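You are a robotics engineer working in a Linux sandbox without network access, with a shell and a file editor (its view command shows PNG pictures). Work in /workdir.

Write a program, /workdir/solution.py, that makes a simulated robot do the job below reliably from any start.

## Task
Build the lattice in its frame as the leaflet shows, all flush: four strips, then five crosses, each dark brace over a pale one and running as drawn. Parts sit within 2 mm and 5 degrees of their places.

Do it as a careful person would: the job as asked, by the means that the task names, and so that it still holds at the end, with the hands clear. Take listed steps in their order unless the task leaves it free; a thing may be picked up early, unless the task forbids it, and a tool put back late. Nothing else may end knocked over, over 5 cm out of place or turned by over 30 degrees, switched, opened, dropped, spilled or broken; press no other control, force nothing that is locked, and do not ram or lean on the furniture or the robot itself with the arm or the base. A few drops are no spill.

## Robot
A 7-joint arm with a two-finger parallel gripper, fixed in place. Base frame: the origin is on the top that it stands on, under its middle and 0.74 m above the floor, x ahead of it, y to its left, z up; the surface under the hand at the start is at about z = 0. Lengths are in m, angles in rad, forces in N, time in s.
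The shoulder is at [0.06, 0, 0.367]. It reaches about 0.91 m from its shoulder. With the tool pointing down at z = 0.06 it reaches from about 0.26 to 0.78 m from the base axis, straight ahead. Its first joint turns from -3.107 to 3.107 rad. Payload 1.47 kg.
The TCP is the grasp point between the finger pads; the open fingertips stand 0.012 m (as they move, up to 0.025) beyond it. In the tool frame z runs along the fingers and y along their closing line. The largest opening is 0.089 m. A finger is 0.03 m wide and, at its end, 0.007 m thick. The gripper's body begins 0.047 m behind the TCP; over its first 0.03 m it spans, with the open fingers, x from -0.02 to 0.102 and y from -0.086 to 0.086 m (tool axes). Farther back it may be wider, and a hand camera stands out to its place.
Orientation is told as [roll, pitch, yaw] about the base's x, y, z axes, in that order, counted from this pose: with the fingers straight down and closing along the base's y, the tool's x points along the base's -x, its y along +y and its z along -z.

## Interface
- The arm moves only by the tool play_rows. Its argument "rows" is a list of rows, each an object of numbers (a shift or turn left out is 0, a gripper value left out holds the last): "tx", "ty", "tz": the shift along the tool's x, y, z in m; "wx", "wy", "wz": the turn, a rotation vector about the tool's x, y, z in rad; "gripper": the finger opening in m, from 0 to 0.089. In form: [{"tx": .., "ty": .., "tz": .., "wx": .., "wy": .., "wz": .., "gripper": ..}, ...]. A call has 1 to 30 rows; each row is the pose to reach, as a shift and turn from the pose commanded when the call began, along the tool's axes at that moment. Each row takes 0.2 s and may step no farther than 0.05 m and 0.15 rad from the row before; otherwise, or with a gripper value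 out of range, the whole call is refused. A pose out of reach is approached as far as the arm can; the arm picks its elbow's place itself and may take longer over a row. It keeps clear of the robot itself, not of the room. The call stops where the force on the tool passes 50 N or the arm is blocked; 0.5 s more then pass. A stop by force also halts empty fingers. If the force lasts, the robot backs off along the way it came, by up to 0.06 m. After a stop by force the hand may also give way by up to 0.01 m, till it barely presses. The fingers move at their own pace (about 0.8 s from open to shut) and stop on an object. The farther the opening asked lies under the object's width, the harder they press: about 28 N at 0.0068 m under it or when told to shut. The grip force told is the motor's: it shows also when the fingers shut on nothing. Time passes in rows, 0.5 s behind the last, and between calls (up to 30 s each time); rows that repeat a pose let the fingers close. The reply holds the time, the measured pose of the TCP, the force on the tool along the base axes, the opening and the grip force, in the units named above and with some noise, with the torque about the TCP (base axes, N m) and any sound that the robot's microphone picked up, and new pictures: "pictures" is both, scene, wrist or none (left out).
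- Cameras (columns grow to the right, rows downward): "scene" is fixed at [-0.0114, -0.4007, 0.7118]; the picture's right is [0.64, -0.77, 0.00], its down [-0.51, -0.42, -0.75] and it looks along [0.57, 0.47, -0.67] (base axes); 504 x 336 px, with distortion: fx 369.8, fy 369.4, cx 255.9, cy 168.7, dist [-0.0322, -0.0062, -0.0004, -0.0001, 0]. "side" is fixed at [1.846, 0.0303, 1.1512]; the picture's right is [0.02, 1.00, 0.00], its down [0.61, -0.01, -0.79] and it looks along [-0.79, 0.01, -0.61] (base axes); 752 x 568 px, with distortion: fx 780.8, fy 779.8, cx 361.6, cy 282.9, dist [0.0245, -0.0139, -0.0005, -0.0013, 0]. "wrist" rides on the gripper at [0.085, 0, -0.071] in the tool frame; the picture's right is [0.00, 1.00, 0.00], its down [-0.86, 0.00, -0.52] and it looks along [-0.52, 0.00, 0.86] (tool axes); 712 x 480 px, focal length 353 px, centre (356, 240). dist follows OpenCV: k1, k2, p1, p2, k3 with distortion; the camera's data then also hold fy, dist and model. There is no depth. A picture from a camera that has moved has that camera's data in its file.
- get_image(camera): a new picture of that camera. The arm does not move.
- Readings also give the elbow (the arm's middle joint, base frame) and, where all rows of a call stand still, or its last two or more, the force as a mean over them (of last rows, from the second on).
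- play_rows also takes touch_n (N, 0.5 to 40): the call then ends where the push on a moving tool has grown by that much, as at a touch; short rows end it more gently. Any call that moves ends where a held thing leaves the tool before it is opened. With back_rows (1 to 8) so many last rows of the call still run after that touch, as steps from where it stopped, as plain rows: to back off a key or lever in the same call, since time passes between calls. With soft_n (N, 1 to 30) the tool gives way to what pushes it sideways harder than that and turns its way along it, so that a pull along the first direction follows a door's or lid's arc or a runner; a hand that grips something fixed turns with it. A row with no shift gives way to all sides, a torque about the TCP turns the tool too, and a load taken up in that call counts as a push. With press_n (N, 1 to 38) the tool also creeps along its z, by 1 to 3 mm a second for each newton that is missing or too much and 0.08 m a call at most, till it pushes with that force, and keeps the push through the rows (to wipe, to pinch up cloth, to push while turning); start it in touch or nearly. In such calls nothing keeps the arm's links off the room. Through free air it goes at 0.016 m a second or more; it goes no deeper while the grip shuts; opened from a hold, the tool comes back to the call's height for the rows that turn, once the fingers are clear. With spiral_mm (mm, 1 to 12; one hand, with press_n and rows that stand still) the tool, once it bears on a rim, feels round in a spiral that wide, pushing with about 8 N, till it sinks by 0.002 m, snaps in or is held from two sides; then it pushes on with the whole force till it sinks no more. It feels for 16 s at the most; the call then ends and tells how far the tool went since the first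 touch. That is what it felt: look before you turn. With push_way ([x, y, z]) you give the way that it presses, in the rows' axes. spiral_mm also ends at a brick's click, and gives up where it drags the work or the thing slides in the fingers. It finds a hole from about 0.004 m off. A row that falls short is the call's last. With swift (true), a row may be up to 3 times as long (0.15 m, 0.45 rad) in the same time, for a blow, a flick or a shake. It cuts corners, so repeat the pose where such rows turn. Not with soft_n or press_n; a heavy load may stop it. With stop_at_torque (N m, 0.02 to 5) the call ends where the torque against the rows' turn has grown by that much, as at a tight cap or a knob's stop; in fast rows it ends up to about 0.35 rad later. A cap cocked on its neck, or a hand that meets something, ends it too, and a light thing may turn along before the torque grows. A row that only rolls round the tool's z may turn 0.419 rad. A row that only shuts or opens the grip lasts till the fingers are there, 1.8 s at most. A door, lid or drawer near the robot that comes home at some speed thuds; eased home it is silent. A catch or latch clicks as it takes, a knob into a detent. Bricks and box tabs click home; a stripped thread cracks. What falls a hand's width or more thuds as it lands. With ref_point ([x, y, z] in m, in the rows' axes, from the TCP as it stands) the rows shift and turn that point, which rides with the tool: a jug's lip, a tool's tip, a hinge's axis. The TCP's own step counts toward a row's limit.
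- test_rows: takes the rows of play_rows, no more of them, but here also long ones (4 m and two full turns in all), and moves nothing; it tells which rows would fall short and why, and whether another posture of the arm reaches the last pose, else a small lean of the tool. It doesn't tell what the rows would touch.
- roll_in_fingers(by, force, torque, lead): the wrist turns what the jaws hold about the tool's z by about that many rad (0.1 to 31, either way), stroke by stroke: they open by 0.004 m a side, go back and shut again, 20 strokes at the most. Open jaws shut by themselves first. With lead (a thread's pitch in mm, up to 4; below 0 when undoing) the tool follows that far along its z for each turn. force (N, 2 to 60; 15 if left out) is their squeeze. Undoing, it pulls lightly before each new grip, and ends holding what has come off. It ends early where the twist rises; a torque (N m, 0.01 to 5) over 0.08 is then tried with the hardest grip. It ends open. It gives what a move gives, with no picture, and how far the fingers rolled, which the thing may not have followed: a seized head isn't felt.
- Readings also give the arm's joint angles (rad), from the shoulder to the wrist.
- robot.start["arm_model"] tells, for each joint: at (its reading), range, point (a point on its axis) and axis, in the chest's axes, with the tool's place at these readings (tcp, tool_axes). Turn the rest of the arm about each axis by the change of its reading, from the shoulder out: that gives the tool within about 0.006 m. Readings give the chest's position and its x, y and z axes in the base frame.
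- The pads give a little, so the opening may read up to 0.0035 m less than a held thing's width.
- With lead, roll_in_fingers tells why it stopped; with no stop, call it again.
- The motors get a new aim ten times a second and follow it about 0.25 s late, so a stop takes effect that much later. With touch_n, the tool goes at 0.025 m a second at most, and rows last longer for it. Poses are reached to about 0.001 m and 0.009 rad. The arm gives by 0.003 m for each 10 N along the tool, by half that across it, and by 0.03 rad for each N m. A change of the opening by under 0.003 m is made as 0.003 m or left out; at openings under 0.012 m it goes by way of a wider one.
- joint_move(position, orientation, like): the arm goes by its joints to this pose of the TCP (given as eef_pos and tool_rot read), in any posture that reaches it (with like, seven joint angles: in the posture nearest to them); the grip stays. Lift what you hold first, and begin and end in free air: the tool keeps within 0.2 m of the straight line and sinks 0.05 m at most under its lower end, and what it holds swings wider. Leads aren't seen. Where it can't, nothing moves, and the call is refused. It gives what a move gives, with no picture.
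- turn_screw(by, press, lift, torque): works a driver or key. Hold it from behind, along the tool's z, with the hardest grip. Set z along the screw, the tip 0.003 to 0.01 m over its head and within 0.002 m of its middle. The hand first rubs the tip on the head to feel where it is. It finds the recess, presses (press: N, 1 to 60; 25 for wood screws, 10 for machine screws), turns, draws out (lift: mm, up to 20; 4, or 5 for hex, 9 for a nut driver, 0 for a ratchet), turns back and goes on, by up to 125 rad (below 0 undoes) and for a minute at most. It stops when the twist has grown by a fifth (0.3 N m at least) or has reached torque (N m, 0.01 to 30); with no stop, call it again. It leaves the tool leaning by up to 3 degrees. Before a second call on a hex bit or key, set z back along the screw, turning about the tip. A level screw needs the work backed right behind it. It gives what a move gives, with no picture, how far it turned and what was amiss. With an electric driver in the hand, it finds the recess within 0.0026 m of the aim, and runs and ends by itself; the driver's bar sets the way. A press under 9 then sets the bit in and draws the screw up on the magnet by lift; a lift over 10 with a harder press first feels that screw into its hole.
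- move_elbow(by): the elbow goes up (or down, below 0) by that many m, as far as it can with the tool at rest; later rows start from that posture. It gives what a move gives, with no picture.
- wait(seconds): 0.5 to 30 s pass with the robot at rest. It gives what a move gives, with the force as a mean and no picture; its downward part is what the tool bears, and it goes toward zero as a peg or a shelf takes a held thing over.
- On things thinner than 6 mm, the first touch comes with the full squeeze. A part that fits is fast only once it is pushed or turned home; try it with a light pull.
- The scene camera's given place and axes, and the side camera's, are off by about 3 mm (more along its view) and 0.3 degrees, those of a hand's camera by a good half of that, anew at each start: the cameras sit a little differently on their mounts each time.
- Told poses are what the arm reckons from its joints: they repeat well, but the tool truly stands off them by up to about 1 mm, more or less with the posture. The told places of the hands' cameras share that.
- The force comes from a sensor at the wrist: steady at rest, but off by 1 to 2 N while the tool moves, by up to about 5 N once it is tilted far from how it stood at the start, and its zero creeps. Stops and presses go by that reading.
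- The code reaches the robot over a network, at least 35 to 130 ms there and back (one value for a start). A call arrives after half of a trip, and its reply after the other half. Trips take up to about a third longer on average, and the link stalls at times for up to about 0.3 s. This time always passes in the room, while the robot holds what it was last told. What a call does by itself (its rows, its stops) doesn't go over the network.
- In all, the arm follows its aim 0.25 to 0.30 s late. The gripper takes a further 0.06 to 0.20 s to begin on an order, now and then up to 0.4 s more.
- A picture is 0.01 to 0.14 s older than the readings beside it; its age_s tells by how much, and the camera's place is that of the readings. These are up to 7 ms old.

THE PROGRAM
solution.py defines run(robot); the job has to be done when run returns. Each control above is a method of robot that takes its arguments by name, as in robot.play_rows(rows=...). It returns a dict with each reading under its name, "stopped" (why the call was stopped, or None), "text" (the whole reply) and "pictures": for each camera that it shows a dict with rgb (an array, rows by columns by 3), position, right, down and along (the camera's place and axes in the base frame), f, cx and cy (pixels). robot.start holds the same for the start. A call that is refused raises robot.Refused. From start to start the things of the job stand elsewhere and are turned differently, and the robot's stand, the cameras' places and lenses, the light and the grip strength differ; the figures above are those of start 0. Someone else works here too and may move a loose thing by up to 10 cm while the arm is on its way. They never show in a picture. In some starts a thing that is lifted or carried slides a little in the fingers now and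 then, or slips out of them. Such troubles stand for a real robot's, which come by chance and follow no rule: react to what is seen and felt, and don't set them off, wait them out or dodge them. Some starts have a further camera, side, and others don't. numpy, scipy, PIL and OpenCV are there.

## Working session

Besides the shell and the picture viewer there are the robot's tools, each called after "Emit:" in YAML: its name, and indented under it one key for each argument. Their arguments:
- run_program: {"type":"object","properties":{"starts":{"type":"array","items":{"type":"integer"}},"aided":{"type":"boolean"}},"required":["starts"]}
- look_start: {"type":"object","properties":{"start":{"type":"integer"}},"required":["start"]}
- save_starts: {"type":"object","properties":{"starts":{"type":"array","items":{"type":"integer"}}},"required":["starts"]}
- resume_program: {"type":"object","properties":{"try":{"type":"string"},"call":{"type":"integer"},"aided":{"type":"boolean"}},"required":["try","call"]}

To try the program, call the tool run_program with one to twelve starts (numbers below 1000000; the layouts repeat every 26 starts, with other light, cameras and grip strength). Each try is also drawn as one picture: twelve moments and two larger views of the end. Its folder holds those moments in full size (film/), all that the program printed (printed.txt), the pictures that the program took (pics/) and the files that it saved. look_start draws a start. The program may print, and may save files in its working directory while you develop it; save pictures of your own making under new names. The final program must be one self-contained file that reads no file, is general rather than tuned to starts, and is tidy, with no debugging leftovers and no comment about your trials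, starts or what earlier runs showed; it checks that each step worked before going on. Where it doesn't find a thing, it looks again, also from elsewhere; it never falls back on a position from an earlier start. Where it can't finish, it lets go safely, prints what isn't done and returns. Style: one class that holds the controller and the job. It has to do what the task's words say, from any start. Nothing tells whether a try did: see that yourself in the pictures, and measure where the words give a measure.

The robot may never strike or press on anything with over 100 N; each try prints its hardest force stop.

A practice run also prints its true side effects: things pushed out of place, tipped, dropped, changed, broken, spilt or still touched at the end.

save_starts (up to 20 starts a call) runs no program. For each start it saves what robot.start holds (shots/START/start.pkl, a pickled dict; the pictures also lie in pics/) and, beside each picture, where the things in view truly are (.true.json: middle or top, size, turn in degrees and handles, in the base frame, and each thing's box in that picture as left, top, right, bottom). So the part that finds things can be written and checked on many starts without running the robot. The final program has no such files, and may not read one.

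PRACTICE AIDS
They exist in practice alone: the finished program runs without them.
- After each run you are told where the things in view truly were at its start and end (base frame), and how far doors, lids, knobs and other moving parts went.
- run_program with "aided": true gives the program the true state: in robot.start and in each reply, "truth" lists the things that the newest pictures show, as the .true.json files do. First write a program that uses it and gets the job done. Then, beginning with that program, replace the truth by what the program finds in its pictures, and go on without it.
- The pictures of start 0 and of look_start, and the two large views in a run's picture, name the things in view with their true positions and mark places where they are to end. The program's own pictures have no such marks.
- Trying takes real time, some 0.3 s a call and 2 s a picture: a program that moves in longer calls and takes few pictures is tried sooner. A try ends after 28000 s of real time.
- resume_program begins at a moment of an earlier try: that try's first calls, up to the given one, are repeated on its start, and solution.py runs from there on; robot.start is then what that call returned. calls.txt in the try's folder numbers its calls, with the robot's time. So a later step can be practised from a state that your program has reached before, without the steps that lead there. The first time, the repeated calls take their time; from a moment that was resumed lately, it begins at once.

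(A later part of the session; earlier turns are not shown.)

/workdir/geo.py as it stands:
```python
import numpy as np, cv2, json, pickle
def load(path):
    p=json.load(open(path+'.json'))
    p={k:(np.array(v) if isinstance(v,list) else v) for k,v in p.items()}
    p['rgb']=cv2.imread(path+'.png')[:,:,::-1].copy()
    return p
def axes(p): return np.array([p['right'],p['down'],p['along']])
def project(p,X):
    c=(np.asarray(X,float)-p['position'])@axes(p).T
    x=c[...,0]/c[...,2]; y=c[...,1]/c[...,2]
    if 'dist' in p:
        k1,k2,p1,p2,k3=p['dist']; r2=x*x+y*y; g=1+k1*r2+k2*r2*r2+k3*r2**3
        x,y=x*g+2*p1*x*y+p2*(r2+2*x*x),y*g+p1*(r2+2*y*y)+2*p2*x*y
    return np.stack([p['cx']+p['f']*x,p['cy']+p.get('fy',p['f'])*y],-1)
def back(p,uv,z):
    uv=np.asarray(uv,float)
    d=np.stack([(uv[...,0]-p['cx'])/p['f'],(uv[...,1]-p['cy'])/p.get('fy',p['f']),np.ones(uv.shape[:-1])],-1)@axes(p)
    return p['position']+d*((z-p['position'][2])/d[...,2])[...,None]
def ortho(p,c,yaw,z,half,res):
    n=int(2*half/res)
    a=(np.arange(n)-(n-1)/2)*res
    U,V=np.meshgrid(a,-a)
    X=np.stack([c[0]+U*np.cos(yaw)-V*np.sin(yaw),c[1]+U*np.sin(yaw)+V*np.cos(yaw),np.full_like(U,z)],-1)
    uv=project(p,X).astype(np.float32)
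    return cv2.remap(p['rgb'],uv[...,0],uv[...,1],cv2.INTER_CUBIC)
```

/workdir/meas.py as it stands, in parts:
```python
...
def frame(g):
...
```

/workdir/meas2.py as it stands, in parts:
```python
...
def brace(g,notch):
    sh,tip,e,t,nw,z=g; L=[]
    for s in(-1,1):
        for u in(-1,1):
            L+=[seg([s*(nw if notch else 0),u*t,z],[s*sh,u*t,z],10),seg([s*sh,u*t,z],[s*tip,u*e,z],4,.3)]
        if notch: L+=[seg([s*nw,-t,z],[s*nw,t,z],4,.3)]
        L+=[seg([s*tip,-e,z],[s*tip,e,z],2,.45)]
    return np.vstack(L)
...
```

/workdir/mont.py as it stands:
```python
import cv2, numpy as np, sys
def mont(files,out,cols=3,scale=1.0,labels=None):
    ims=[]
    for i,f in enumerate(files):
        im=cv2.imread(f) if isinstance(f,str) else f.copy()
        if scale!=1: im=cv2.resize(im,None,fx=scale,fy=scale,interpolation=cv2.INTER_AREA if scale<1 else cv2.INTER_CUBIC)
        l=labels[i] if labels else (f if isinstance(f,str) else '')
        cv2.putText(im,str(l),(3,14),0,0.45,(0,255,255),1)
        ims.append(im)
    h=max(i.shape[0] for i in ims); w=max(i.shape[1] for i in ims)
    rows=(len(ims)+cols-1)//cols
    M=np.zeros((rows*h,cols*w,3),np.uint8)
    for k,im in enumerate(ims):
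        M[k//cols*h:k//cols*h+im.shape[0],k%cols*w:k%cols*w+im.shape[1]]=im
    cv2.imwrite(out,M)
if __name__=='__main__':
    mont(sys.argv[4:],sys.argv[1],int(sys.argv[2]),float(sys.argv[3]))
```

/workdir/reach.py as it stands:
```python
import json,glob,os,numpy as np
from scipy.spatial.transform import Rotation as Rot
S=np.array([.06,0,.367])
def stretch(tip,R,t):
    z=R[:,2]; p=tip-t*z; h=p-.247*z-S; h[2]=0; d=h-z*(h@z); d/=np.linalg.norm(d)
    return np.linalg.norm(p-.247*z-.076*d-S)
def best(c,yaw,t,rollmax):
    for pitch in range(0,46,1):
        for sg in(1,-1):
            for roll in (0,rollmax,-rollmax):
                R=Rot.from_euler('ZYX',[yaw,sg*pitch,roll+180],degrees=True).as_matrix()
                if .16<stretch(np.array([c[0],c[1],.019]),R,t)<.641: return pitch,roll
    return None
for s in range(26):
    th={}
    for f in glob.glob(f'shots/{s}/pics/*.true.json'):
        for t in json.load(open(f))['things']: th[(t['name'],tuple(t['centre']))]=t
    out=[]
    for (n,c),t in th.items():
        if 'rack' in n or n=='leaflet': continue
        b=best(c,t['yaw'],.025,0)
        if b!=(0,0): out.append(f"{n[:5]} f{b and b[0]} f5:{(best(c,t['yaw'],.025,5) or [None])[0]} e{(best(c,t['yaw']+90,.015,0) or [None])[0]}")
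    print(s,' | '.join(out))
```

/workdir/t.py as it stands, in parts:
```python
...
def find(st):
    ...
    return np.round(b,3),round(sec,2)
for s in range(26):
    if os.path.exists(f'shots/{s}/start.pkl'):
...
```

View /workdir/v/a.png

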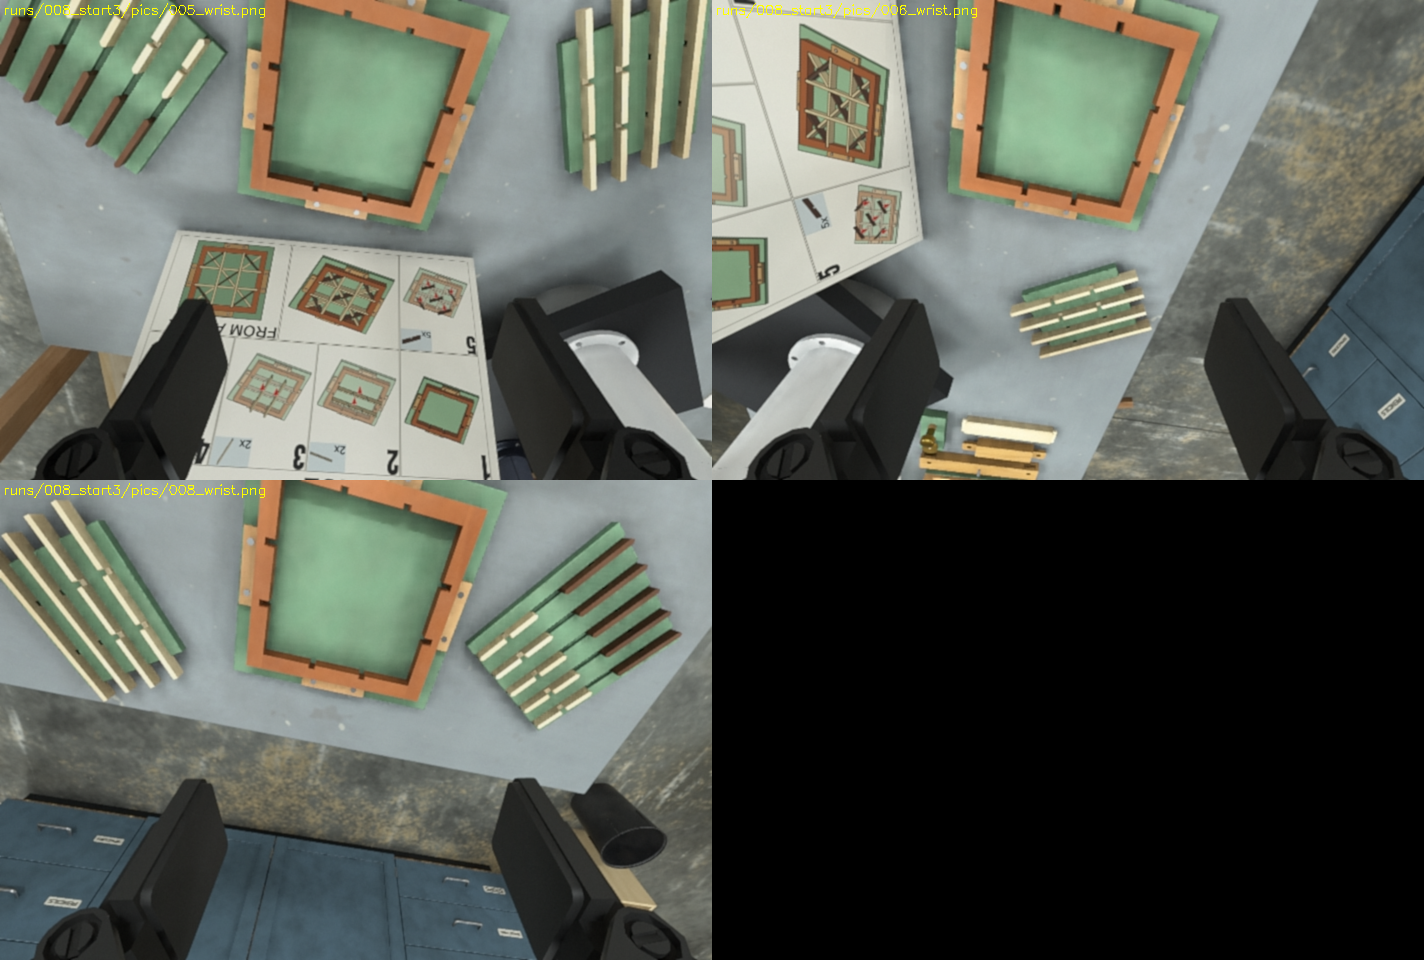

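```bash
cd /workdir && cat > col.py <<'E'
from geo import *
import glob,t as T
E
sed -i 's/^for s in range(26):/for s in (range(26) if __name__=="__main__" else []):/' t.py
cat >> col.py <<'E'
np.set_printoptions(precision=0,suppress=True,linewidth=200)
for s in (1,2,3,4,7,13):
    fs=sorted(glob.glob(f'runs/008_start{s}/pics/*wrist.png'))[1:]
    P=[load(f[:-4]) for f in fs]
    st={'pictures':{c:load(f'runs/008_start{s}/pics/000_{c}') for c in('scene','wrist')}}
    (v,x,y,a),_=T.find(st); a=np.radians(a)
    th={}
    for f in glob.glob(f'shots/{s}/pics/*.true.json'):
        for t in json.load(open(f))['things']: th[(t['name'],tuple(t['centre']))]=t
    def smp(p,X):
        uv=project(p,X); ok=(uv[:,0]>0)&(uv[:,0]<711)&(uv[:,1]>0)&(uv[:,1]<479)&~((uv[:,1]>290)&((uv[:,0]<222)|(uv[:,0]>478)))
        if ok.sum()<4: return np.zeros(3)
        c=p['rgb'][uv[ok,1].round().astype(int),uv[ok,0].round().astype(int)].astype(float); return c
    def F(u,v,z): return np.c_[x+u*np.cos(a)-v*np.sin(a),y+u*np.sin(a)+v*np.cos(a),np.full_like(u,z)]
    t=np.linspace(-.09,.09,20); o=np.ones(20)*.099
    ring=np.vstack([F(t,o,.032),F(t,-o,.032),F(o,t,.032),F(-o,t,.032)]); g=F(t*.6,t*.3,.012)
    def tops(n):
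        L=[]
        for (nm,c),q in th.items():
            if nm==n:
                b=np.radians(q['yaw'])
                for d in(-.03,-.02,.02,.03):
                    for e in (-.003,0,.003): L.append([c[0]+d*np.cos(b)-e*np.sin(b),c[1]+d*np.sin(b)+e*np.cos(b),.028])
        return np.array(L)
    for i in (0,1,2,3,5,7):
        p=P[i]; f=lambda X,q=50:(lambda c:np.percentile(c,q,axis=0) if c.ndim>1 else c)(smp(p,X))
        print(s,i,'ring',f(ring),'green',f(g),'pale',f(tops('pale brace'),75),'strip',f(tops('short lattice strip'),75),'dark',f(tops('dark brace'),30),'table',f(F(t*.3,-o*1.5,0)))
E
python3 col.py; python3 mont.py v/a.png 6 0.45 $(for s in 0 1 2 3 4 6 7 8 9 10 11 12 13 14 15 16 17 18 20 21 22 23 24 25; do echo shots/$s/pics/000_scene.png; done)
```

```text
1 0 ring [180. 137. 102.] green [133. 202. 182.] pale [228. 255. 253.] strip [0. 0. 0.] dark [106. 101.  89.] table [150. 186. 208.]
1 1 ring [189. 146. 114.] green [138. 210. 189.] pale [0. 0. 0.] strip [246. 255. 244.] dark [108.  97.  85.] table [0. 0. 0.]
1 2 ring [188. 143. 109.] green [140. 210. 190.] pale [0. 0. 0.] strip [239. 255. 238.] dark [0. 0. 0.] table [160. 198. 223.]
1 3 ring [162. 122.  92.] green [120. 183. 165.] pale [227. 252. 239.] strip [208. 226. 210.] dark [101.  90.  78.] table [134. 167. 189.]
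1 5 ring [170. 129.  97.] green [114. 176. 159.] pale [0. 0. 0.] strip [0. 0. 0.] dark [0. 0. 0.] table [152. 189. 211.]
1 7 ring [176. 134. 100.] green [111. 172. 154.] pale [0. 0. 0.] strip [0. 0. 0.] dark [0. 0. 0.] table [0. 0. 0.]
2 0 ring [224. 146.  98.] green [166. 212. 176.] pale [255. 255. 245.] strip [0. 0. 0.] dark [133. 107.  87.] table [187. 198. 204.]
2 1 ring [195. 128.  89.] green [142. 183. 151.] pale [0. 0. 0.] strip [242. 230. 197.] dark [70. 50. 37.] table [0. 0. 0.]
2 2 ring [207. 135.  92.] green [150. 194. 160.] pale [0. 0. 0.] strip [252. 244. 211.] dark [0. 0. 0.] table [171. 182. 187.]
2 3 ring [200. 130.  87.] green [148. 191. 158.] pale [253. 248. 220.] strip [242. 231. 198.] dark [113.  87.  68.] table [164. 175. 180.]
2 5 ring [211. 138.  95.] green [146. 186. 154.] pale [0. 0. 0.] strip [0. 0. 0.] dark [0. 0. 0.] table [178. 190. 195.]
2 7 ring [204. 133.  89.] green [140. 180. 148.] pale [0. 0. 0.] strip [0. 0. 0.] dark [0. 0. 0.] table [0. 0. 0.]
3 0 ring [205. 135.  88.] green [152. 196. 158.] pale [237. 238. 216.] strip [0. 0. 0.] dark [128. 111.  89.] table [170. 182. 182.]
3 1 ring [186. 123.  83.] green [135. 176. 141.] pale [234. 230. 199.] strip [230. 220. 184.] dark [111.  86.  67.] table [0. 0. 0.]
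3 2 ring [201. 130.  86.] green [146. 190. 153.] pale [0. 0. 0.] strip [235. 225. 188.] dark [0. 0. 0.] table [162. 174. 174.]
3 3 ring [188. 121.  78.] green [140. 181. 146.] pale [238. 235. 205.] strip [227. 218. 185.] dark [117.  95.  74.] table [153. 163. 164.]
3 5 ring [196. 129.  85.] green [133. 174. 139.] pale [0. 0. 0.] strip [0. 0. 0.] dark [0. 0. 0.] table [165. 175. 176.]
3 7 ring [184. 120.  79.] green [120. 158. 127.] pale [0. 0. 0.] strip [0. 0. 0.] dark [0. 0. 0.] table [0. 0. 0.]
4 0 ring [175. 116.  79.] green [128. 168. 143.] pale [197. 199. 181.] strip [210. 207. 190.] dark [94. 78. 60.] table [134. 145. 152.]
4 1 ring [200. 134.  93.] green [144. 188. 160.] pale [226. 226. 208.] strip [0. 0. 0.] dark [103.  91.  75.] table [0. 0. 0.]
4 2 ring [184. 124.  89.] green [130. 170. 144.] pale [0. 0. 0.] strip [211. 210. 192.] dark [54. 40. 28.] table [135. 146. 153.]
4 3 ring [212. 142. 102.] green [156. 204. 173.] pale [0. 0. 0.] strip [237. 238. 223.] dark [0. 0. 0.] table [155. 167. 175.]
4 5 ring [194. 128.  87.] green [130. 170. 144.] pale [223. 222. 209.] strip [0. 0. 0.] dark [63. 44. 30.] table [149. 161. 168.]
4 7 ring [176. 117.  81.] green [122. 160. 135.] pale [0. 0. 0.] strip [0. 0. 0.] dark [98. 76. 63.] table [0. 0. 0.]
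7 0 ring [225. 142.  92.] green [166. 207. 166.] pale [255. 255. 227.] strip [0. 0. 0.] dark [87. 62. 44.] table [182. 188. 187.]
7 1 ring [201. 128.  86.] green [148. 184. 148.] pale [255. 242. 210.] strip [253. 234. 195.] dark [70. 47. 33.] table [0. 0. 0.]
7 2 ring [210. 132.  87.] green [154. 192. 155.] pale [0. 0. 0.] strip [248. 230. 193.] dark [0. 0. 0.] table [164. 170. 169.]
7 3 ring [213. 135.  89.] green [156. 194. 156.] pale [255. 255. 224.] strip [255. 244. 203.] dark [80. 57. 40.] table [164. 169. 169.]
7 5 ring [226. 144.  95.] green [154. 190. 154.] pale [0. 0. 0.] strip [0. 0. 0.] dark [0. 0. 0.] table [187. 192. 192.]
7 7 ring [213. 134.  87.] green [142. 178. 144.] pale [0. 0. 0.] strip [0. 0. 0.] dark [0. 0. 0.] table [0. 0. 0.]
13 0 ring [180. 122.  86.] green [130. 178. 154.] pale [236. 239. 219.] strip [0. 0. 0.] dark [107.  94.  80.] table [142. 160. 173.]
13 1 ring [180. 125.  92.] green [133. 182. 158.] pale [0. 0. 0.] strip [231. 231. 204.] dark [106.  85.  72.] table [0. 0. 0.]
13 2 ring [167. 116.  84.] green [122. 167. 145.] pale [0. 0. 0.] strip [208. 212. 190.] dark [0. 0. 0.] table [131. 148. 160.]
13 3 ring [163. 112.  79.] green [119. 164. 142.] pale [215. 219. 199.] strip [205. 206. 184.] dark [93. 75. 61.] table [130. 148. 160.]
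13 5 ring [171. 118.  85.] green [118. 162. 140.] pale [0. 0. 0.] strip [216. 219. 194.] dark [0. 0. 0.] table [134. 151. 162.]
13 7 ring [182. 122.  85.] green [122. 169. 146.] pale [0. 0. 0.] strip [0. 0. 0.] dark [0. 0. 0.] table [0. 0. 0.]
```

View /workdir/v/a.png

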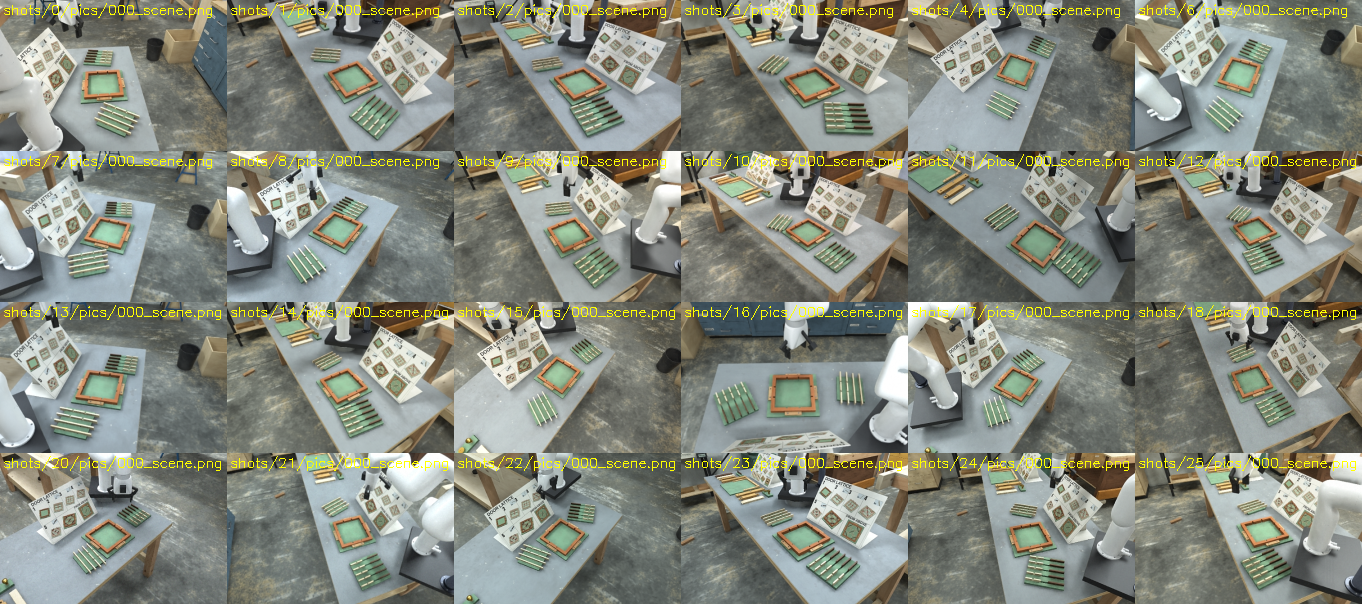

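```bash
cd /workdir && python3 mont.py v/a.png 2 1 runs/006_start0/pics/0{48,49,53,54}_wrist.png runs/005_start0/pics/0{19,21}_wrist.png; cat runs/006_start0/pics/053_wrist.json; echo; python3 reach.py
```

```text
{"position": [0.5295, 0.1847, 0.1405], "right": [0.7069, -0.7073, 0.0019], "down": [-0.6063, -0.6046, 0.5165], "along": [-0.3642, -0.3663, -0.8562], "f": 353.2, "cx": 356.0, "cy": 240.0, "age_s": 0.039}
0 pale  fNone f5:3 e7 | pale  fNone f5:None e16 | dark  fNone f5:0 e4 | dark  fNone f5:None e12
1 pale  f6 f5:0 e6 | pale  f16 f5:9 e15 | pale  f33 f5:22 e25 | dark  f3 f5:0 e2
2 pale  f10 f5:0 e5 | pale  fNone f5:20 e13 | dark  f19 f5:0 e4
3 pale  f1 f5:0 e1 | pale  fNone f5:None e9 | dark  fNone f5:3 e7 | dark  fNone f5:None e16
4 short f1 f5:0 e1
5 
6 pale  f4 f5:0 e2 | pale  fNone f5:16 e10 | dark  fNone f5:0 e4
7 pale  f6 f5:0 e5 | pale  f16 f5:9 e14 | pale  f34 f5:22 e24 | dark  f4 f5:0 e3
8 
9 
10 pale  f6 f5:0 e4 | pale  f33 f5:13 e12 | pale  fNone f5:None e21 | dark  f2 f5:0 e1 | dark  fNone f5:12 e9
11 
12 pale  f17 f5:3 e7 | pale  fNone f5:34 e16 | dark  fNone f5:0 e5
13 short f3 f5:0 e2 | short f8 f5:5 e10 | pale  f14 f5:3 e8 | pale  fNone f5:22 e17 | dark  f9 f5:0 e4
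14 short f1 f5:0 e0 | short f2 f5:1 e0 | pale  f4 f5:0 e2 | pale  fNone f5:15 e10 | dark  fNone f5:0 e3
15 
16 pale  f7 f5:3 e9 | pale  f16 f5:10 e18 | pale  f28 f5:20 e29
17 
18 short f2 f5:1 e0 | pale  f13 f5:0 e6
19 
20 
21 short f12 f5:0 e3
22 dark  f3 f5:0 e2
23 pale  f9 f5:0 e6 | pale  f31 f5:16 e15 | dark  f1 f5:0 e1
24 
25 dark  f4 f5:1 e4 | dark  f8 f5:6 e12 | dark  f10 f5:9 e19 | dark  f11 f5:10 e24
```

View /workdir/v/a.png

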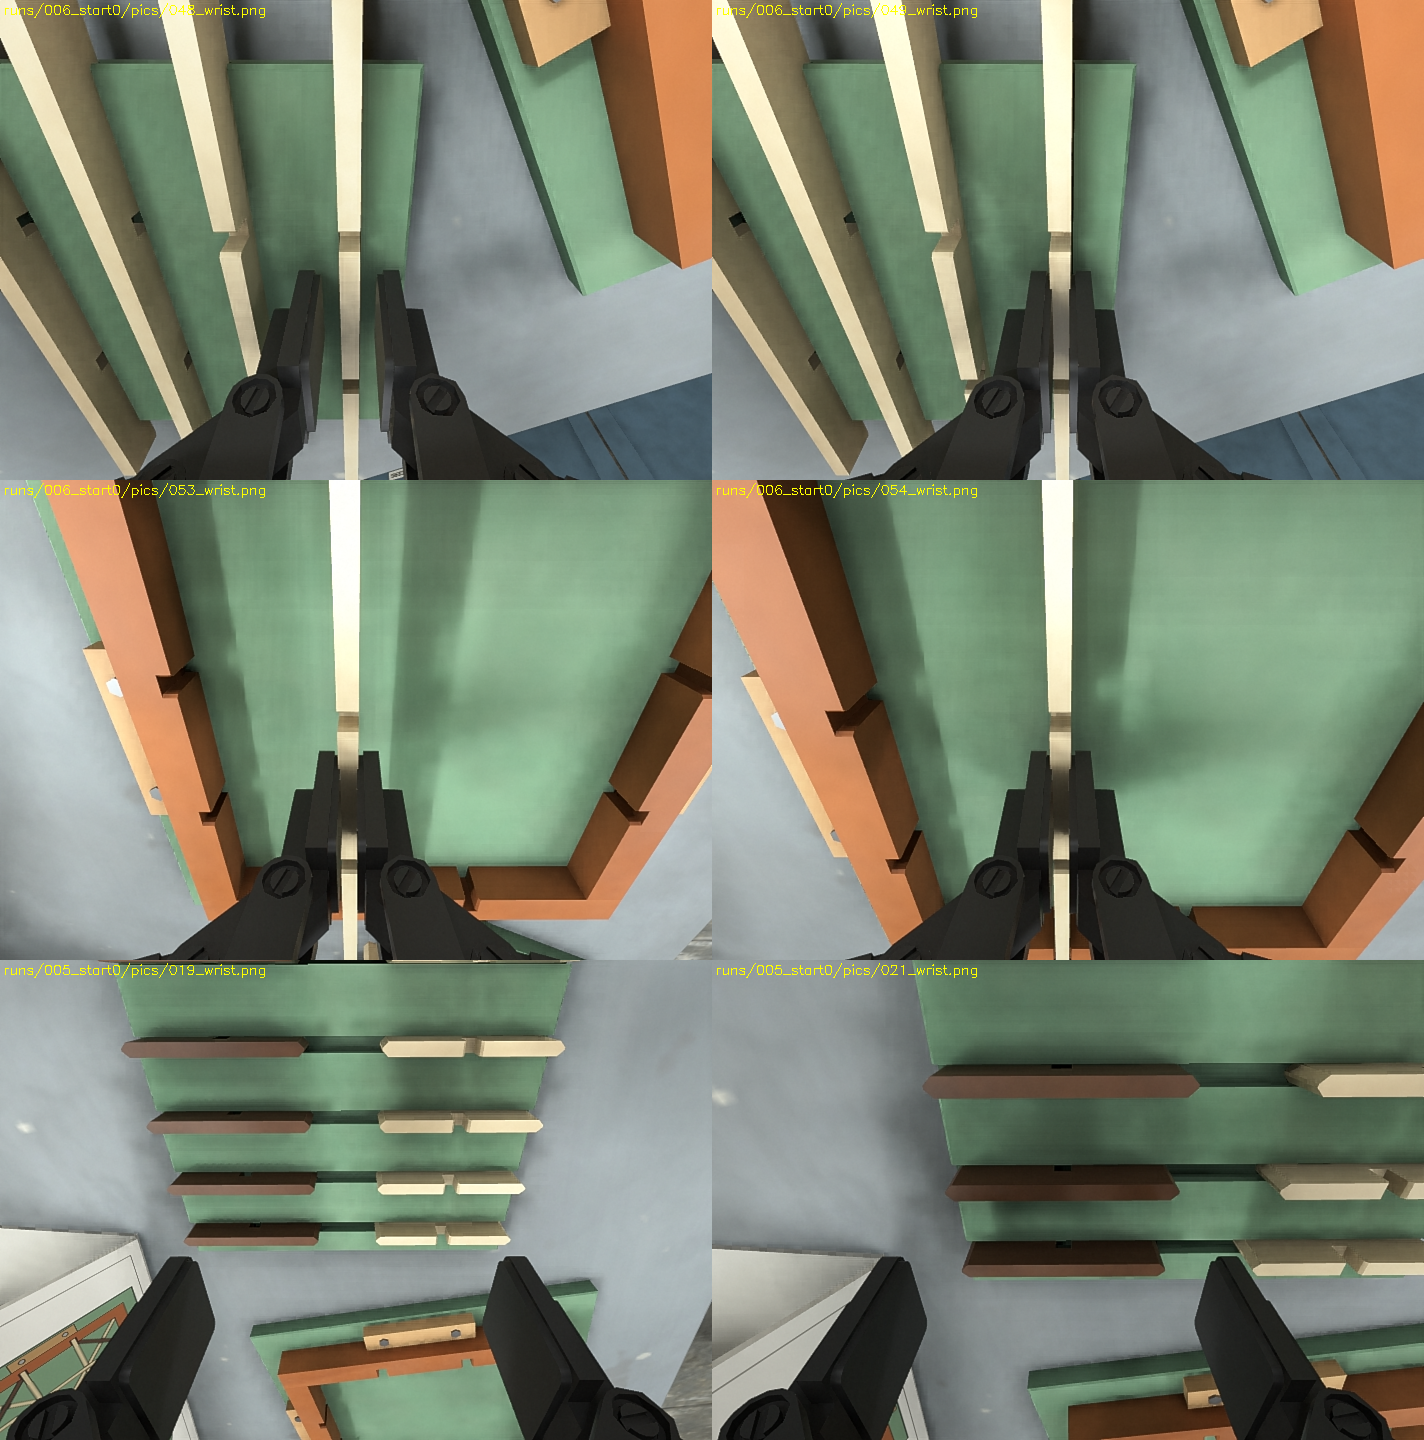

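```bash
mkdir -p /workdir/src && cd /workdir && cat > src/a_head.py <<'E'
"""Builds the door lattice in its frame: four strips, then five crosses of a pale and a dark brace.

Poses are 4 x 4 matrices in the base frame. The frame's pose lies in the middle of its top, with x
along the long strips. A part's pose lies in the middle of its upper edge, with x along its length.
"""
import cv2
import numpy as np
from scipy.optimize import least_squares
from scipy.ndimage import gaussian_filter1d
from scipy.spatial.transform import Rotation

MM = 1e-3
DEG = np.pi / 180

# Frame, parts, racks and leaflet.
FRAME_TOP, BOARD_TOP = 32 * MM, 12 * MM
FRAME_INNER, FRAME_OUTER, BOARD_HALF = 90 * MM, 108 * MM, 130 * MM
STRIP_OFFSET, CELL_PITCH, NOTCH_HALF = 31 * MM, 62 * MM, 3.95 * MM
THICKNESS, HEIGHT = 6 * MM, 20 * MM
HALF_LENGTH = {'long': 99.5 * MM, 'short': 94.5 * MM, 'pale': 38.5 * MM, 'dark': 38.5 * MM}
END_PLAY = {'long': 0.5 * MM, 'short': 0.5 * MM, 'pale': 0.6 * MM, 'dark': 0.6 * MM}
NAMES = {'long': 'long strip', 'short': 'short strip', 'pale': 'pale brace', 'dark': 'dark brace'}
RACK_TOP, RACKED_TOP, RACK_PITCH = 14 * MM, 28 * MM, 34 * MM
RACK_HALF = {'strips': (75 * MM, 70 * MM), 'braces': (95 * MM, 87 * MM)}
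RACK_PLACES = {
    'strips': [(kind, 0.0, row * RACK_PITCH)
               for kind, row in (('long', 1.5), ('long', 0.5), ('short', -0.5), ('short', -1.5))],
    'braces': [(kind, x, row * RACK_PITCH)
               for kind, x in (('pale', -55 * MM), ('dark', 55 * MM)) for row in range(-2, 3)],
}
SHEET_HALF, SHEET_LENGTH, SHEET_LEAN = 0.21, 0.297, 26 * DEG
PLAN_CENTRE, PLAN_SCALE = (0.135, 0.066), 0.46

# Robot.
SHOULDER = np.array([0.06, 0.0, 0.367])
HAND_DOWN = np.diag([1.0, -1.0, -1.0, 1.0])
READING_ZERO = np.diag([-1.0, 1.0, -1.0])
FINGER_HALF, FINGER_TIP, WIDE_TIP, WIDE_OPEN = 15 * MM, 24.5 * MM, 12 * MM, 0.089

# Colour steps that lead into a lit top face, and into a dark or shaded face.
INTO_LIGHT = np.array([[0.8, 0.2, 0.0], [0.0, 0.0, 0.0]])
INTO_SHADE = np.array([[0.0, -1.0, 0.0], [1.0, -1.0, 0.0]])
BOARD_COLOUR = np.array([140.0, 185.0, 152.0])


def pose(x=0.0, y=0.0, z=0.0, yaw=0.0, pitch=0.0, roll=0.0):
    out = np.eye(4)
    out[:3, :3] = Rotation.from_euler('xyz', [roll, pitch, yaw]).as_matrix()
    out[:3, 3] = x, y, z
    return out


def twist(step):
    """The pose of a shift and a rotation vector."""
    out = np.eye(4)
    out[:3, :3] = Rotation.from_rotvec(step[3:6]).as_matrix()
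    out[:3, 3] = step[:3]
    return out


def offset(origin, other):
    """Shift and rotation vector from one pose to another, in the axes of the first."""
    step = np.linalg.inv(origin) @ other
    return np.r_[step[:3, 3], Rotation.from_matrix(step[:3, :3]).as_rotvec()]


def carry(frame, points):
    return np.asarray(points) @ frame[:3, :3].T + frame[:3, 3]


def yaw_of(frame):
    return np.arctan2(frame[1, 0], frame[0, 0])


def wrap(angle):
    return (angle + np.pi) % (2 * np.pi) - np.pi


def ramp(value, low, high):
    return np.clip((value - low) / (high - low), 0, 1)


def grid(xs, ys, zs):
    return np.stack(np.meshgrid(xs, ys, zs, indexing='ij'), -1).reshape(-1, 3)


def square(half, count, z=0.0):
    """Points round a rectangle."""
    a, b = np.broadcast_to(half, 2)
    t = np.linspace(-1, 1, count)
    return np.vstack([grid(a * t, [-b, b], z), grid([-a, a], b * t[1:-1], z)])


def outline(corners, spacing):
    """Points on a chain of edges that has its face on the left, each with its outward normal."""
    rows = []
    for a, b in zip(np.array(corners[:-1]), np.array(corners[1:])):
        length = np.linalg.norm(b - a)
        along = (b - a) / length
        rim = min(0.3 * length, 2.5 * MM)
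        for s in np.linspace(rim, length - rim, max(3, int(length / spacing))):
            rows.append([*(a + s * along), 0, along[1], -along[0], 0])
    return np.array(rows)


def turned(edges, frame):
    return np.c_[carry(frame, edges[:, :3]), edges[:, 3:] @ frame[:3, :3].T]


E
cat > src/c_vision.py <<'E'
    # ------------------------------------------------------------------ pictures

    def make_view(self, picture, opening=None):
        """A picture with its camera. One from the wrist gets a mask that leaves out the fingers."""
        camera = np.eye(4)
        camera[:3, :3] = Rotation.from_matrix(np.array([picture[k] for k in ('right', 'down', 'along')]).T).as_matrix()
        camera[:3, 3] = picture['position']
        view = dict(rgb=np.asarray(picture['rgb'], np.float32), told=camera, on_hand=opening is not None,
                    focal=np.array([picture['f'], picture.get('fy', picture['f'])]),
                    centre=np.array([picture['cx'], picture['cy']]), dist=picture.get('dist'), tool=self.tool)
        view['free'] = np.pad(np.ones(np.array(view['rgb'].shape[:2]) - 4, np.uint8), 2)
        if view['on_hand']:
            view['rgb'] *= self.gain
            tip = FINGER_TIP - (FINGER_TIP - WIDE_TIP) * (opening / WIDE_OPEN) ** 2.5
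            for side in (-1, 1):
                for ys, zs in (([1.2, 10], [2, -45]), ([3, 17], [-14, -55]), ([6, 27], [-34, -62]), ([14, 50], [-52, -66])):
                    box = grid([-17 * MM, 18 * MM], side * (opening / 2 + MM * np.array(ys)), tip + MM * np.array(zs))
                    hull = cv2.convexHull(self.project(view, carry(self.tool, box)).astype(np.int32))
                    cv2.fillConvexPoly(view['free'], hull, 0)
        return view

    def camera(self, view):
        return view['told'] @ self.mount if view['on_hand'] else view['told']

    def project(self, view, points):
        camera = self.camera(view)
        local = (points - camera[:3, 3]) @ camera[:3, :3]
        flat = np.clip(local[..., :2] / np.maximum(local[..., 2:], 1e-3), -2.5, 2.5)
        if view['dist'] is not None:
            radius2 = np.minimum((flat ** 2).sum(-1, keepdims=True), 1.5)
            flat = flat * (1 + view['dist'][0] * radius2 + view['dist'][1] * radius2 ** 2)
        return view['centre'] + view['focal'] * flat

    @staticmethod
    def pixels(image, where, method=cv2.INTER_LINEAR):
        where = np.asarray(where, np.float32)
        if where.ndim == 2:
            return cv2.remap(image, where[None], None, method)[0]
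        return cv2.remap(image, where, None, method)

    def sample(self, view, points, image=None):
        """What a picture shows at these points, and which of them it shows at all."""
        where = self.project(view, points)
        seen = self.pixels(view['free'], where, cv2.INTER_NEAREST) > 0
        return self.pixels(view['rgb'] if image is None else image, where), seen

    @staticmethod
    def feature(view, name):
        """For each pixel, how much it looks like one of the materials, from 0 to 1."""
        if name not in view:
            red, green, blue = cv2.split(cv2.GaussianBlur(view['rgb'], (0, 0), 0.7) + 4)
            warm, cool = np.log(red / green), np.log(blue / green)
            view[name] = {
                'warm': lambda: ramp(warm, -0.3, 0.4),
                'green': lambda: ramp(warm, -0.1, -0.18),
                'orange': lambda: ramp(warm, 0.1, 0.3),
                'pale': lambda: ramp(red, 170, 215) * ramp(warm, 0.25, 0.17) * ramp(cool, -0.03, -0.08),
                'dark': lambda: ramp(green, 135, 105) * ramp(warm, 0.03, 0.15),
                'paper': lambda: ramp(red, 140, 190) * ramp(abs(warm), 0.14, 0.08) * ramp(cool, -0.16, -0.1),
            }[name]().astype(np.float32)
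        return view[name]

    def search(self, views, marks, centre, span, yaws, step):
        """The best place of a pattern round a centre, with its score.

        Marks are (material, points, weight); the points' z is their height over the bench.
        """
        pad = int(max(np.hypot(*points[:, :2].T).max() for _, points, _ in marks) / step) + 2
        size = 2 * int(span / step) + 1
        axis = (np.arange(size + 2 * pad) - size // 2 - pad) * step
        maps, spots, weights, layers = {}, [], [], []
        for name, points, weight in marks:
            for point in points:
                key = name, round(point[2], 4)
                if key not in maps:
                    plane = grid(centre[0] + axis, centre[1] + axis, key[1]).reshape(len(axis), -1, 3)
                    values, seen = map(np.array, zip(*[self.sample(v, plane, self.feature(v, name)) for v in views]))
                    maps[key] = ((values * seen).sum(0) / np.maximum(seen.sum(0), 1)).astype(np.float32)
                spots.append(point)
                weights.append(weight / len(points))
                layers.append(maps[key])
        best = (-np.inf, None)
        for yaw in yaws:
            total = np.zeros((size, size), np.float32)
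            cells = np.round(carry(pose(yaw=yaw), spots)[:, :2] / step).astype(int) + pad
            for (i, j), weight, layer in zip(cells, weights, layers):
                cv2.scaleAdd(layer[i:i + size, j:j + size], weight, total, total)
            i, j = np.unravel_index(total.argmax(), total.shape)
            if total[i, j] > best[0]:
                best = (float(total[i, j]), pose(centre[0] + axis[pad + i], centre[1] + axis[pad + j], 0, yaw))
        return best

    def search_finely(self, views, marks, centre, span, yaws, step):
        _, rough = self.search(views, marks, centre, span, yaws, step)
        near = yaw_of(rough) + np.linspace(-1.5, 1.5, 13) * (yaws[1] - yaws[0])
        return self.search(views, marks, rough[:2, 3], 2.5 * step, near, step / 3)

    # ------------------------------------------------------------------ fitting edges

    @staticmethod
    def frame_edges(slot_depths):
        sides = []
        for k in range(4):
            chain = [(FRAME_INNER, FRAME_INNER)]
            back = FRAME_INNER + slot_depths[k % 2]
            for y in (STRIP_OFFSET, -STRIP_OFFSET):
                chain += [(FRAME_INNER, y + NOTCH_HALF), (back, y + NOTCH_HALF),
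                          (back, y - NOTCH_HALF), (FRAME_INNER, y - NOTCH_HALF)]
            chains = [chain + [(FRAME_INNER, -FRAME_INNER)], [(FRAME_OUTER, -FRAME_OUTER), (FRAME_OUTER, -45 * MM)],
                      [(FRAME_OUTER, 45 * MM), (FRAME_OUTER, FRAME_OUTER)]]
            sides += [turned(outline(c, 5 * MM), pose(yaw=k * np.pi / 2)) for c in chains]
        return np.vstack(sides)

    @staticmethod
    def part_edges(kind):
        end, side, notch = HALF_LENGTH[kind], THICKNESS / 2, NOTCH_HALF
        shoulder = end - 2.5 * MM
        if kind == 'long':
            inner, outer = STRIP_OFFSET - notch, STRIP_OFFSET + notch
            chains = [[(0, -side), (inner, -side), (inner, side), (0, side)],
                      [(outer, -side), (end, -side), (end, side), (outer, side), (outer, -side)]]
        elif kind == 'short':
            chains = [[(0, -side), (end, -side), (end, side), (0, side)]]
        else:
            root = 4.2 * MM if kind == 'pale' else 0
            chains = [[(root, -side), (shoulder, -side), (end, -0.5 * MM)], [(end, 0.5 * MM), (shoulder, side), (root, side)]]
            if root:
                chains.append([(root, side), (root, -side)])
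        half = np.vstack([outline(chain, 3 * MM) for chain in chains])
        return np.vstack([half, turned(half, pose(yaw=np.pi))])

    def trace(self, view, edges, body, window, dark, with_foot):
        """Looks across the model's edges for the true ones.

        Returns the model points that were found, their pixels, their normals in the picture and
        whether each could have been seen.
        """
        placed = turned(edges, body)
        at = self.project(view, placed[:, :3])
        along = self.project(view, placed[:, :3] + 1e-4 * np.cross(body[:3, 2], placed[:, 3:])) - at
        normal = np.c_[along[:, 1], -along[:, 0]] / np.maximum(np.linalg.norm(along, axis=1), 1e-9)[:, None]
        normal *= np.sign(((self.project(view, placed[:, :3] + 1e-4 * placed[:, 3:]) - at) * normal).sum(1))[:, None]
        foot = self.project(view, placed[:, :3] - HEIGHT * body[:3, 2])
        wall = ((foot - at) * normal).sum(1)
        bare, walled = wall < 0.4, wall > 4
        groups = [(edges[:, :3], at, bare, INTO_SHADE if dark else INTO_LIGHT), (edges[:, :3], at, walled, INTO_LIGHT)]
        if with_foot:
            groups.append((edges[:, :3] - [0, 0, HEIGHT], foot, walled & (abs(edges[:, 0]) > abs(edges[:, 0]).max() - 3 * MM), INTO_SHADE))
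        steps = np.arange(-window - 2, window + 2.01, 0.25)
        found, expected = [], 0
        for points, start, use, keys in groups:
            use = use & (self.pixels(view['free'], start, cv2.INTER_NEAREST) > 0)
            if not use.any():
                continue
            expected += use.sum()
            points, start, across = points[use], start[use], normal[use]
            line = start[:, None] + across[:, None] * steps[:, None]
            beside = np.c_[-across[:, 1], across[:, 0]][:, None] * 0.8
            profile = sum(self.pixels(view['rgb'], line + k * beside, cv2.INTER_CUBIC) for k in (-1, 0, 1)) / 3
            slope = np.linalg.norm(np.maximum(-4 * gaussian_filter1d(profile, 2.5, axis=1, order=1) @ keys.T, 0), axis=2)
            peak = slope[:, 8:-8].argmax(1) + 8
            rows = np.arange(len(peak))
            before, top, after = (slope[rows, peak + k] for k in (-1, 0, 1))
            shift = steps[peak] + 0.125 * (before - after) / np.minimum(before - 2 * top + after, -1e-6)
            hit = start + across * shift[:, None]
            good = (top > 4) & (top >= before) & (top >= after)
            for k in (-2, 2):
                good &= self.pixels(view['free'], hit + k * across * (k < 0 or not with_foot), cv2.INTER_NEAREST) > 0
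            found.append(np.c_[points, hit, across][good])
        found = np.vstack(found) if found else np.zeros((0, 7))
        return found[:, :3], found[:, 3:5], found[:, 5:], expected

    def fit(self, views, edges, guess, spread, windows, dark=False, with_foot=False, calibrate=False):
        """Fits a body's pose to its edges, and with calibrate also the wrist camera's seat.

        Spread is how far the guess may be off in each of six ways. Returns the pose and the share
        of the edges that fit it.
        """
        spread = np.r_[spread, 0.4, [2.5 * MM] * 3 * calibrate, [5e-3] * 3 * calibrate]
        state, traces = np.zeros(len(spread)), []

        def misfit(state):
            value = state * spread
            body = guess @ twist(value)
            if calibrate:
                self.mount = twist(value[7:])
            gaps = [((self.project(view, carry(body, points)) - hit) * normal).sum(1) + value[6]
                    for view, (points, hit, normal, _) in zip(views, traces)]
            return np.concatenate(gaps)

        def robust(state, scale):
            gaps = misfit(state) / scale
            return np.r_[np.sign(gaps) * np.sqrt(np.log1p(gaps ** 2)), state]

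        for window in windows:
            traces = [self.trace(view, edges, guess @ twist(state * spread), window, dark, with_foot) for view in views]
            state = least_squares(robust, state, args=(max(0.4, window / 5),), diff_step=None, max_nfev=25).x
        share = (abs(misfit(state)) < 0.8).sum() / max(sum(t[3] for t in traces), 12)
        self.dbg = (views, traces, misfit(state), state * spread)  #D
        return guess @ twist(state * spread), share

E
cat > off.py <<'E'
import glob,sys,time,json,os
import numpy as np, cv2
from geo import load
from mont import mont
np.set_printoptions(precision=2,suppress=True,linewidth=200)
src=open('src/a_head.py').read()+'class Job:\n'+''.join(open(f).read() for f in sorted(glob.glob('src/[b-y]_*.py')))
exec(compile(src,'job','exec'))
CAM=np.eye(4); a=np.arctan2(.5165,.8562); CAM[:3,:3]=np.array([[0,1,0],[-np.cos(a),0,-np.sin(a)],[-np.sin(a),0,np.cos(a)]]).T; CAM[:3,3]=.085,0,-.071
def new():
    j=Job.__new__(Job); j.mount=np.eye(4); j.gain=np.ones(3,np.float32); j.tool=np.eye(4); return j
def view(j,f,w=.0888):
    p=load(f[:-4] if f.endswith('png') else f)
    if 'wrist' in f:
        C=np.eye(4); C[:3,:3]=np.array([p['right'],p['down'],p['along']]).T; C[:3,3]=p['position']; j.tool=C@np.linalg.inv(CAM); return j.make_view(p,w)
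    return j.make_view(p)
def truth(s):
    th={}
    for f in glob.glob(f'shots/{s}/pics/*.true.json'):
        for t in json.load(open(f))['things']: th[(t['name'],tuple(t['centre']))]=t
    return list(th.values())
def draw(j,k=1):
    views,tr,gaps,x=j.dbg; out=[]; i=0
    for v,(p,hit,n,_) in zip(views,tr):
        im=np.clip(v['rgb'][:,:,::-1],0,255).astype(np.uint8).copy(); im[v['free']==0]=im[v['free']==0]//2+np.uint8([60,0,0])
        im=cv2.resize(im,None,fx=k,fy=k,interpolation=cv2.INTER_CUBIC)
        for h in hit:
            cv2.circle(im,tuple(np.round((h+.5)*k-.5).astype(int)),1,(255,0,0) if abs(gaps[i])<.8 else (0,0,255),-1); i+=1
        out.append(im)
    return out
E
cat > o1.py <<'E'
from off import *
j=new(); j.mount=twist(np.array([1.326,0.675,2.808,-3.6,5.3,-0.2])*1e-3)
ims=[]
for f,w in (('runs/006_start0/pics/048_wrist',.018),('runs/006_start0/pics/053_wrist',.006),('runs/005_start0/pics/019_wrist',.0888),('runs/006_start0/pics/059_wrist',.0)):
    v=view(j,f,w)
    F,sh=j.fit([v],j.frame_edges((10*MM,5*MM)),pose(.4915,.102,.032,44.9*DEG),[2e-3,2e-3,1e-3,2e-3,2e-3,.01],[6,3,2]); print(offset(pose(.4915,.102,.032,44.9*DEG),F)*1e3,sh,j.dbg[3][6])
    ims+=draw(j)
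mont(ims,'v/a.png',2)
E
python3 o1.py
```

```text
[-0.7  -0.22 -0.04 -0.03 -0.02  0.61] 1.0 0.006917147857741882
[ 0.26  0.52 -0.25 -2.48  1.85 -0.49] 0.7959183673469388 0.30380850500819373
[-0.73  0.48 -0.2  -2.73  0.33 -0.27] 0.9340659340659341 0.3062013802157133
[-0.14  0.35 -0.03 -2.11  3.77  1.19] 0.8764044943820225 0.40553444166210806
```

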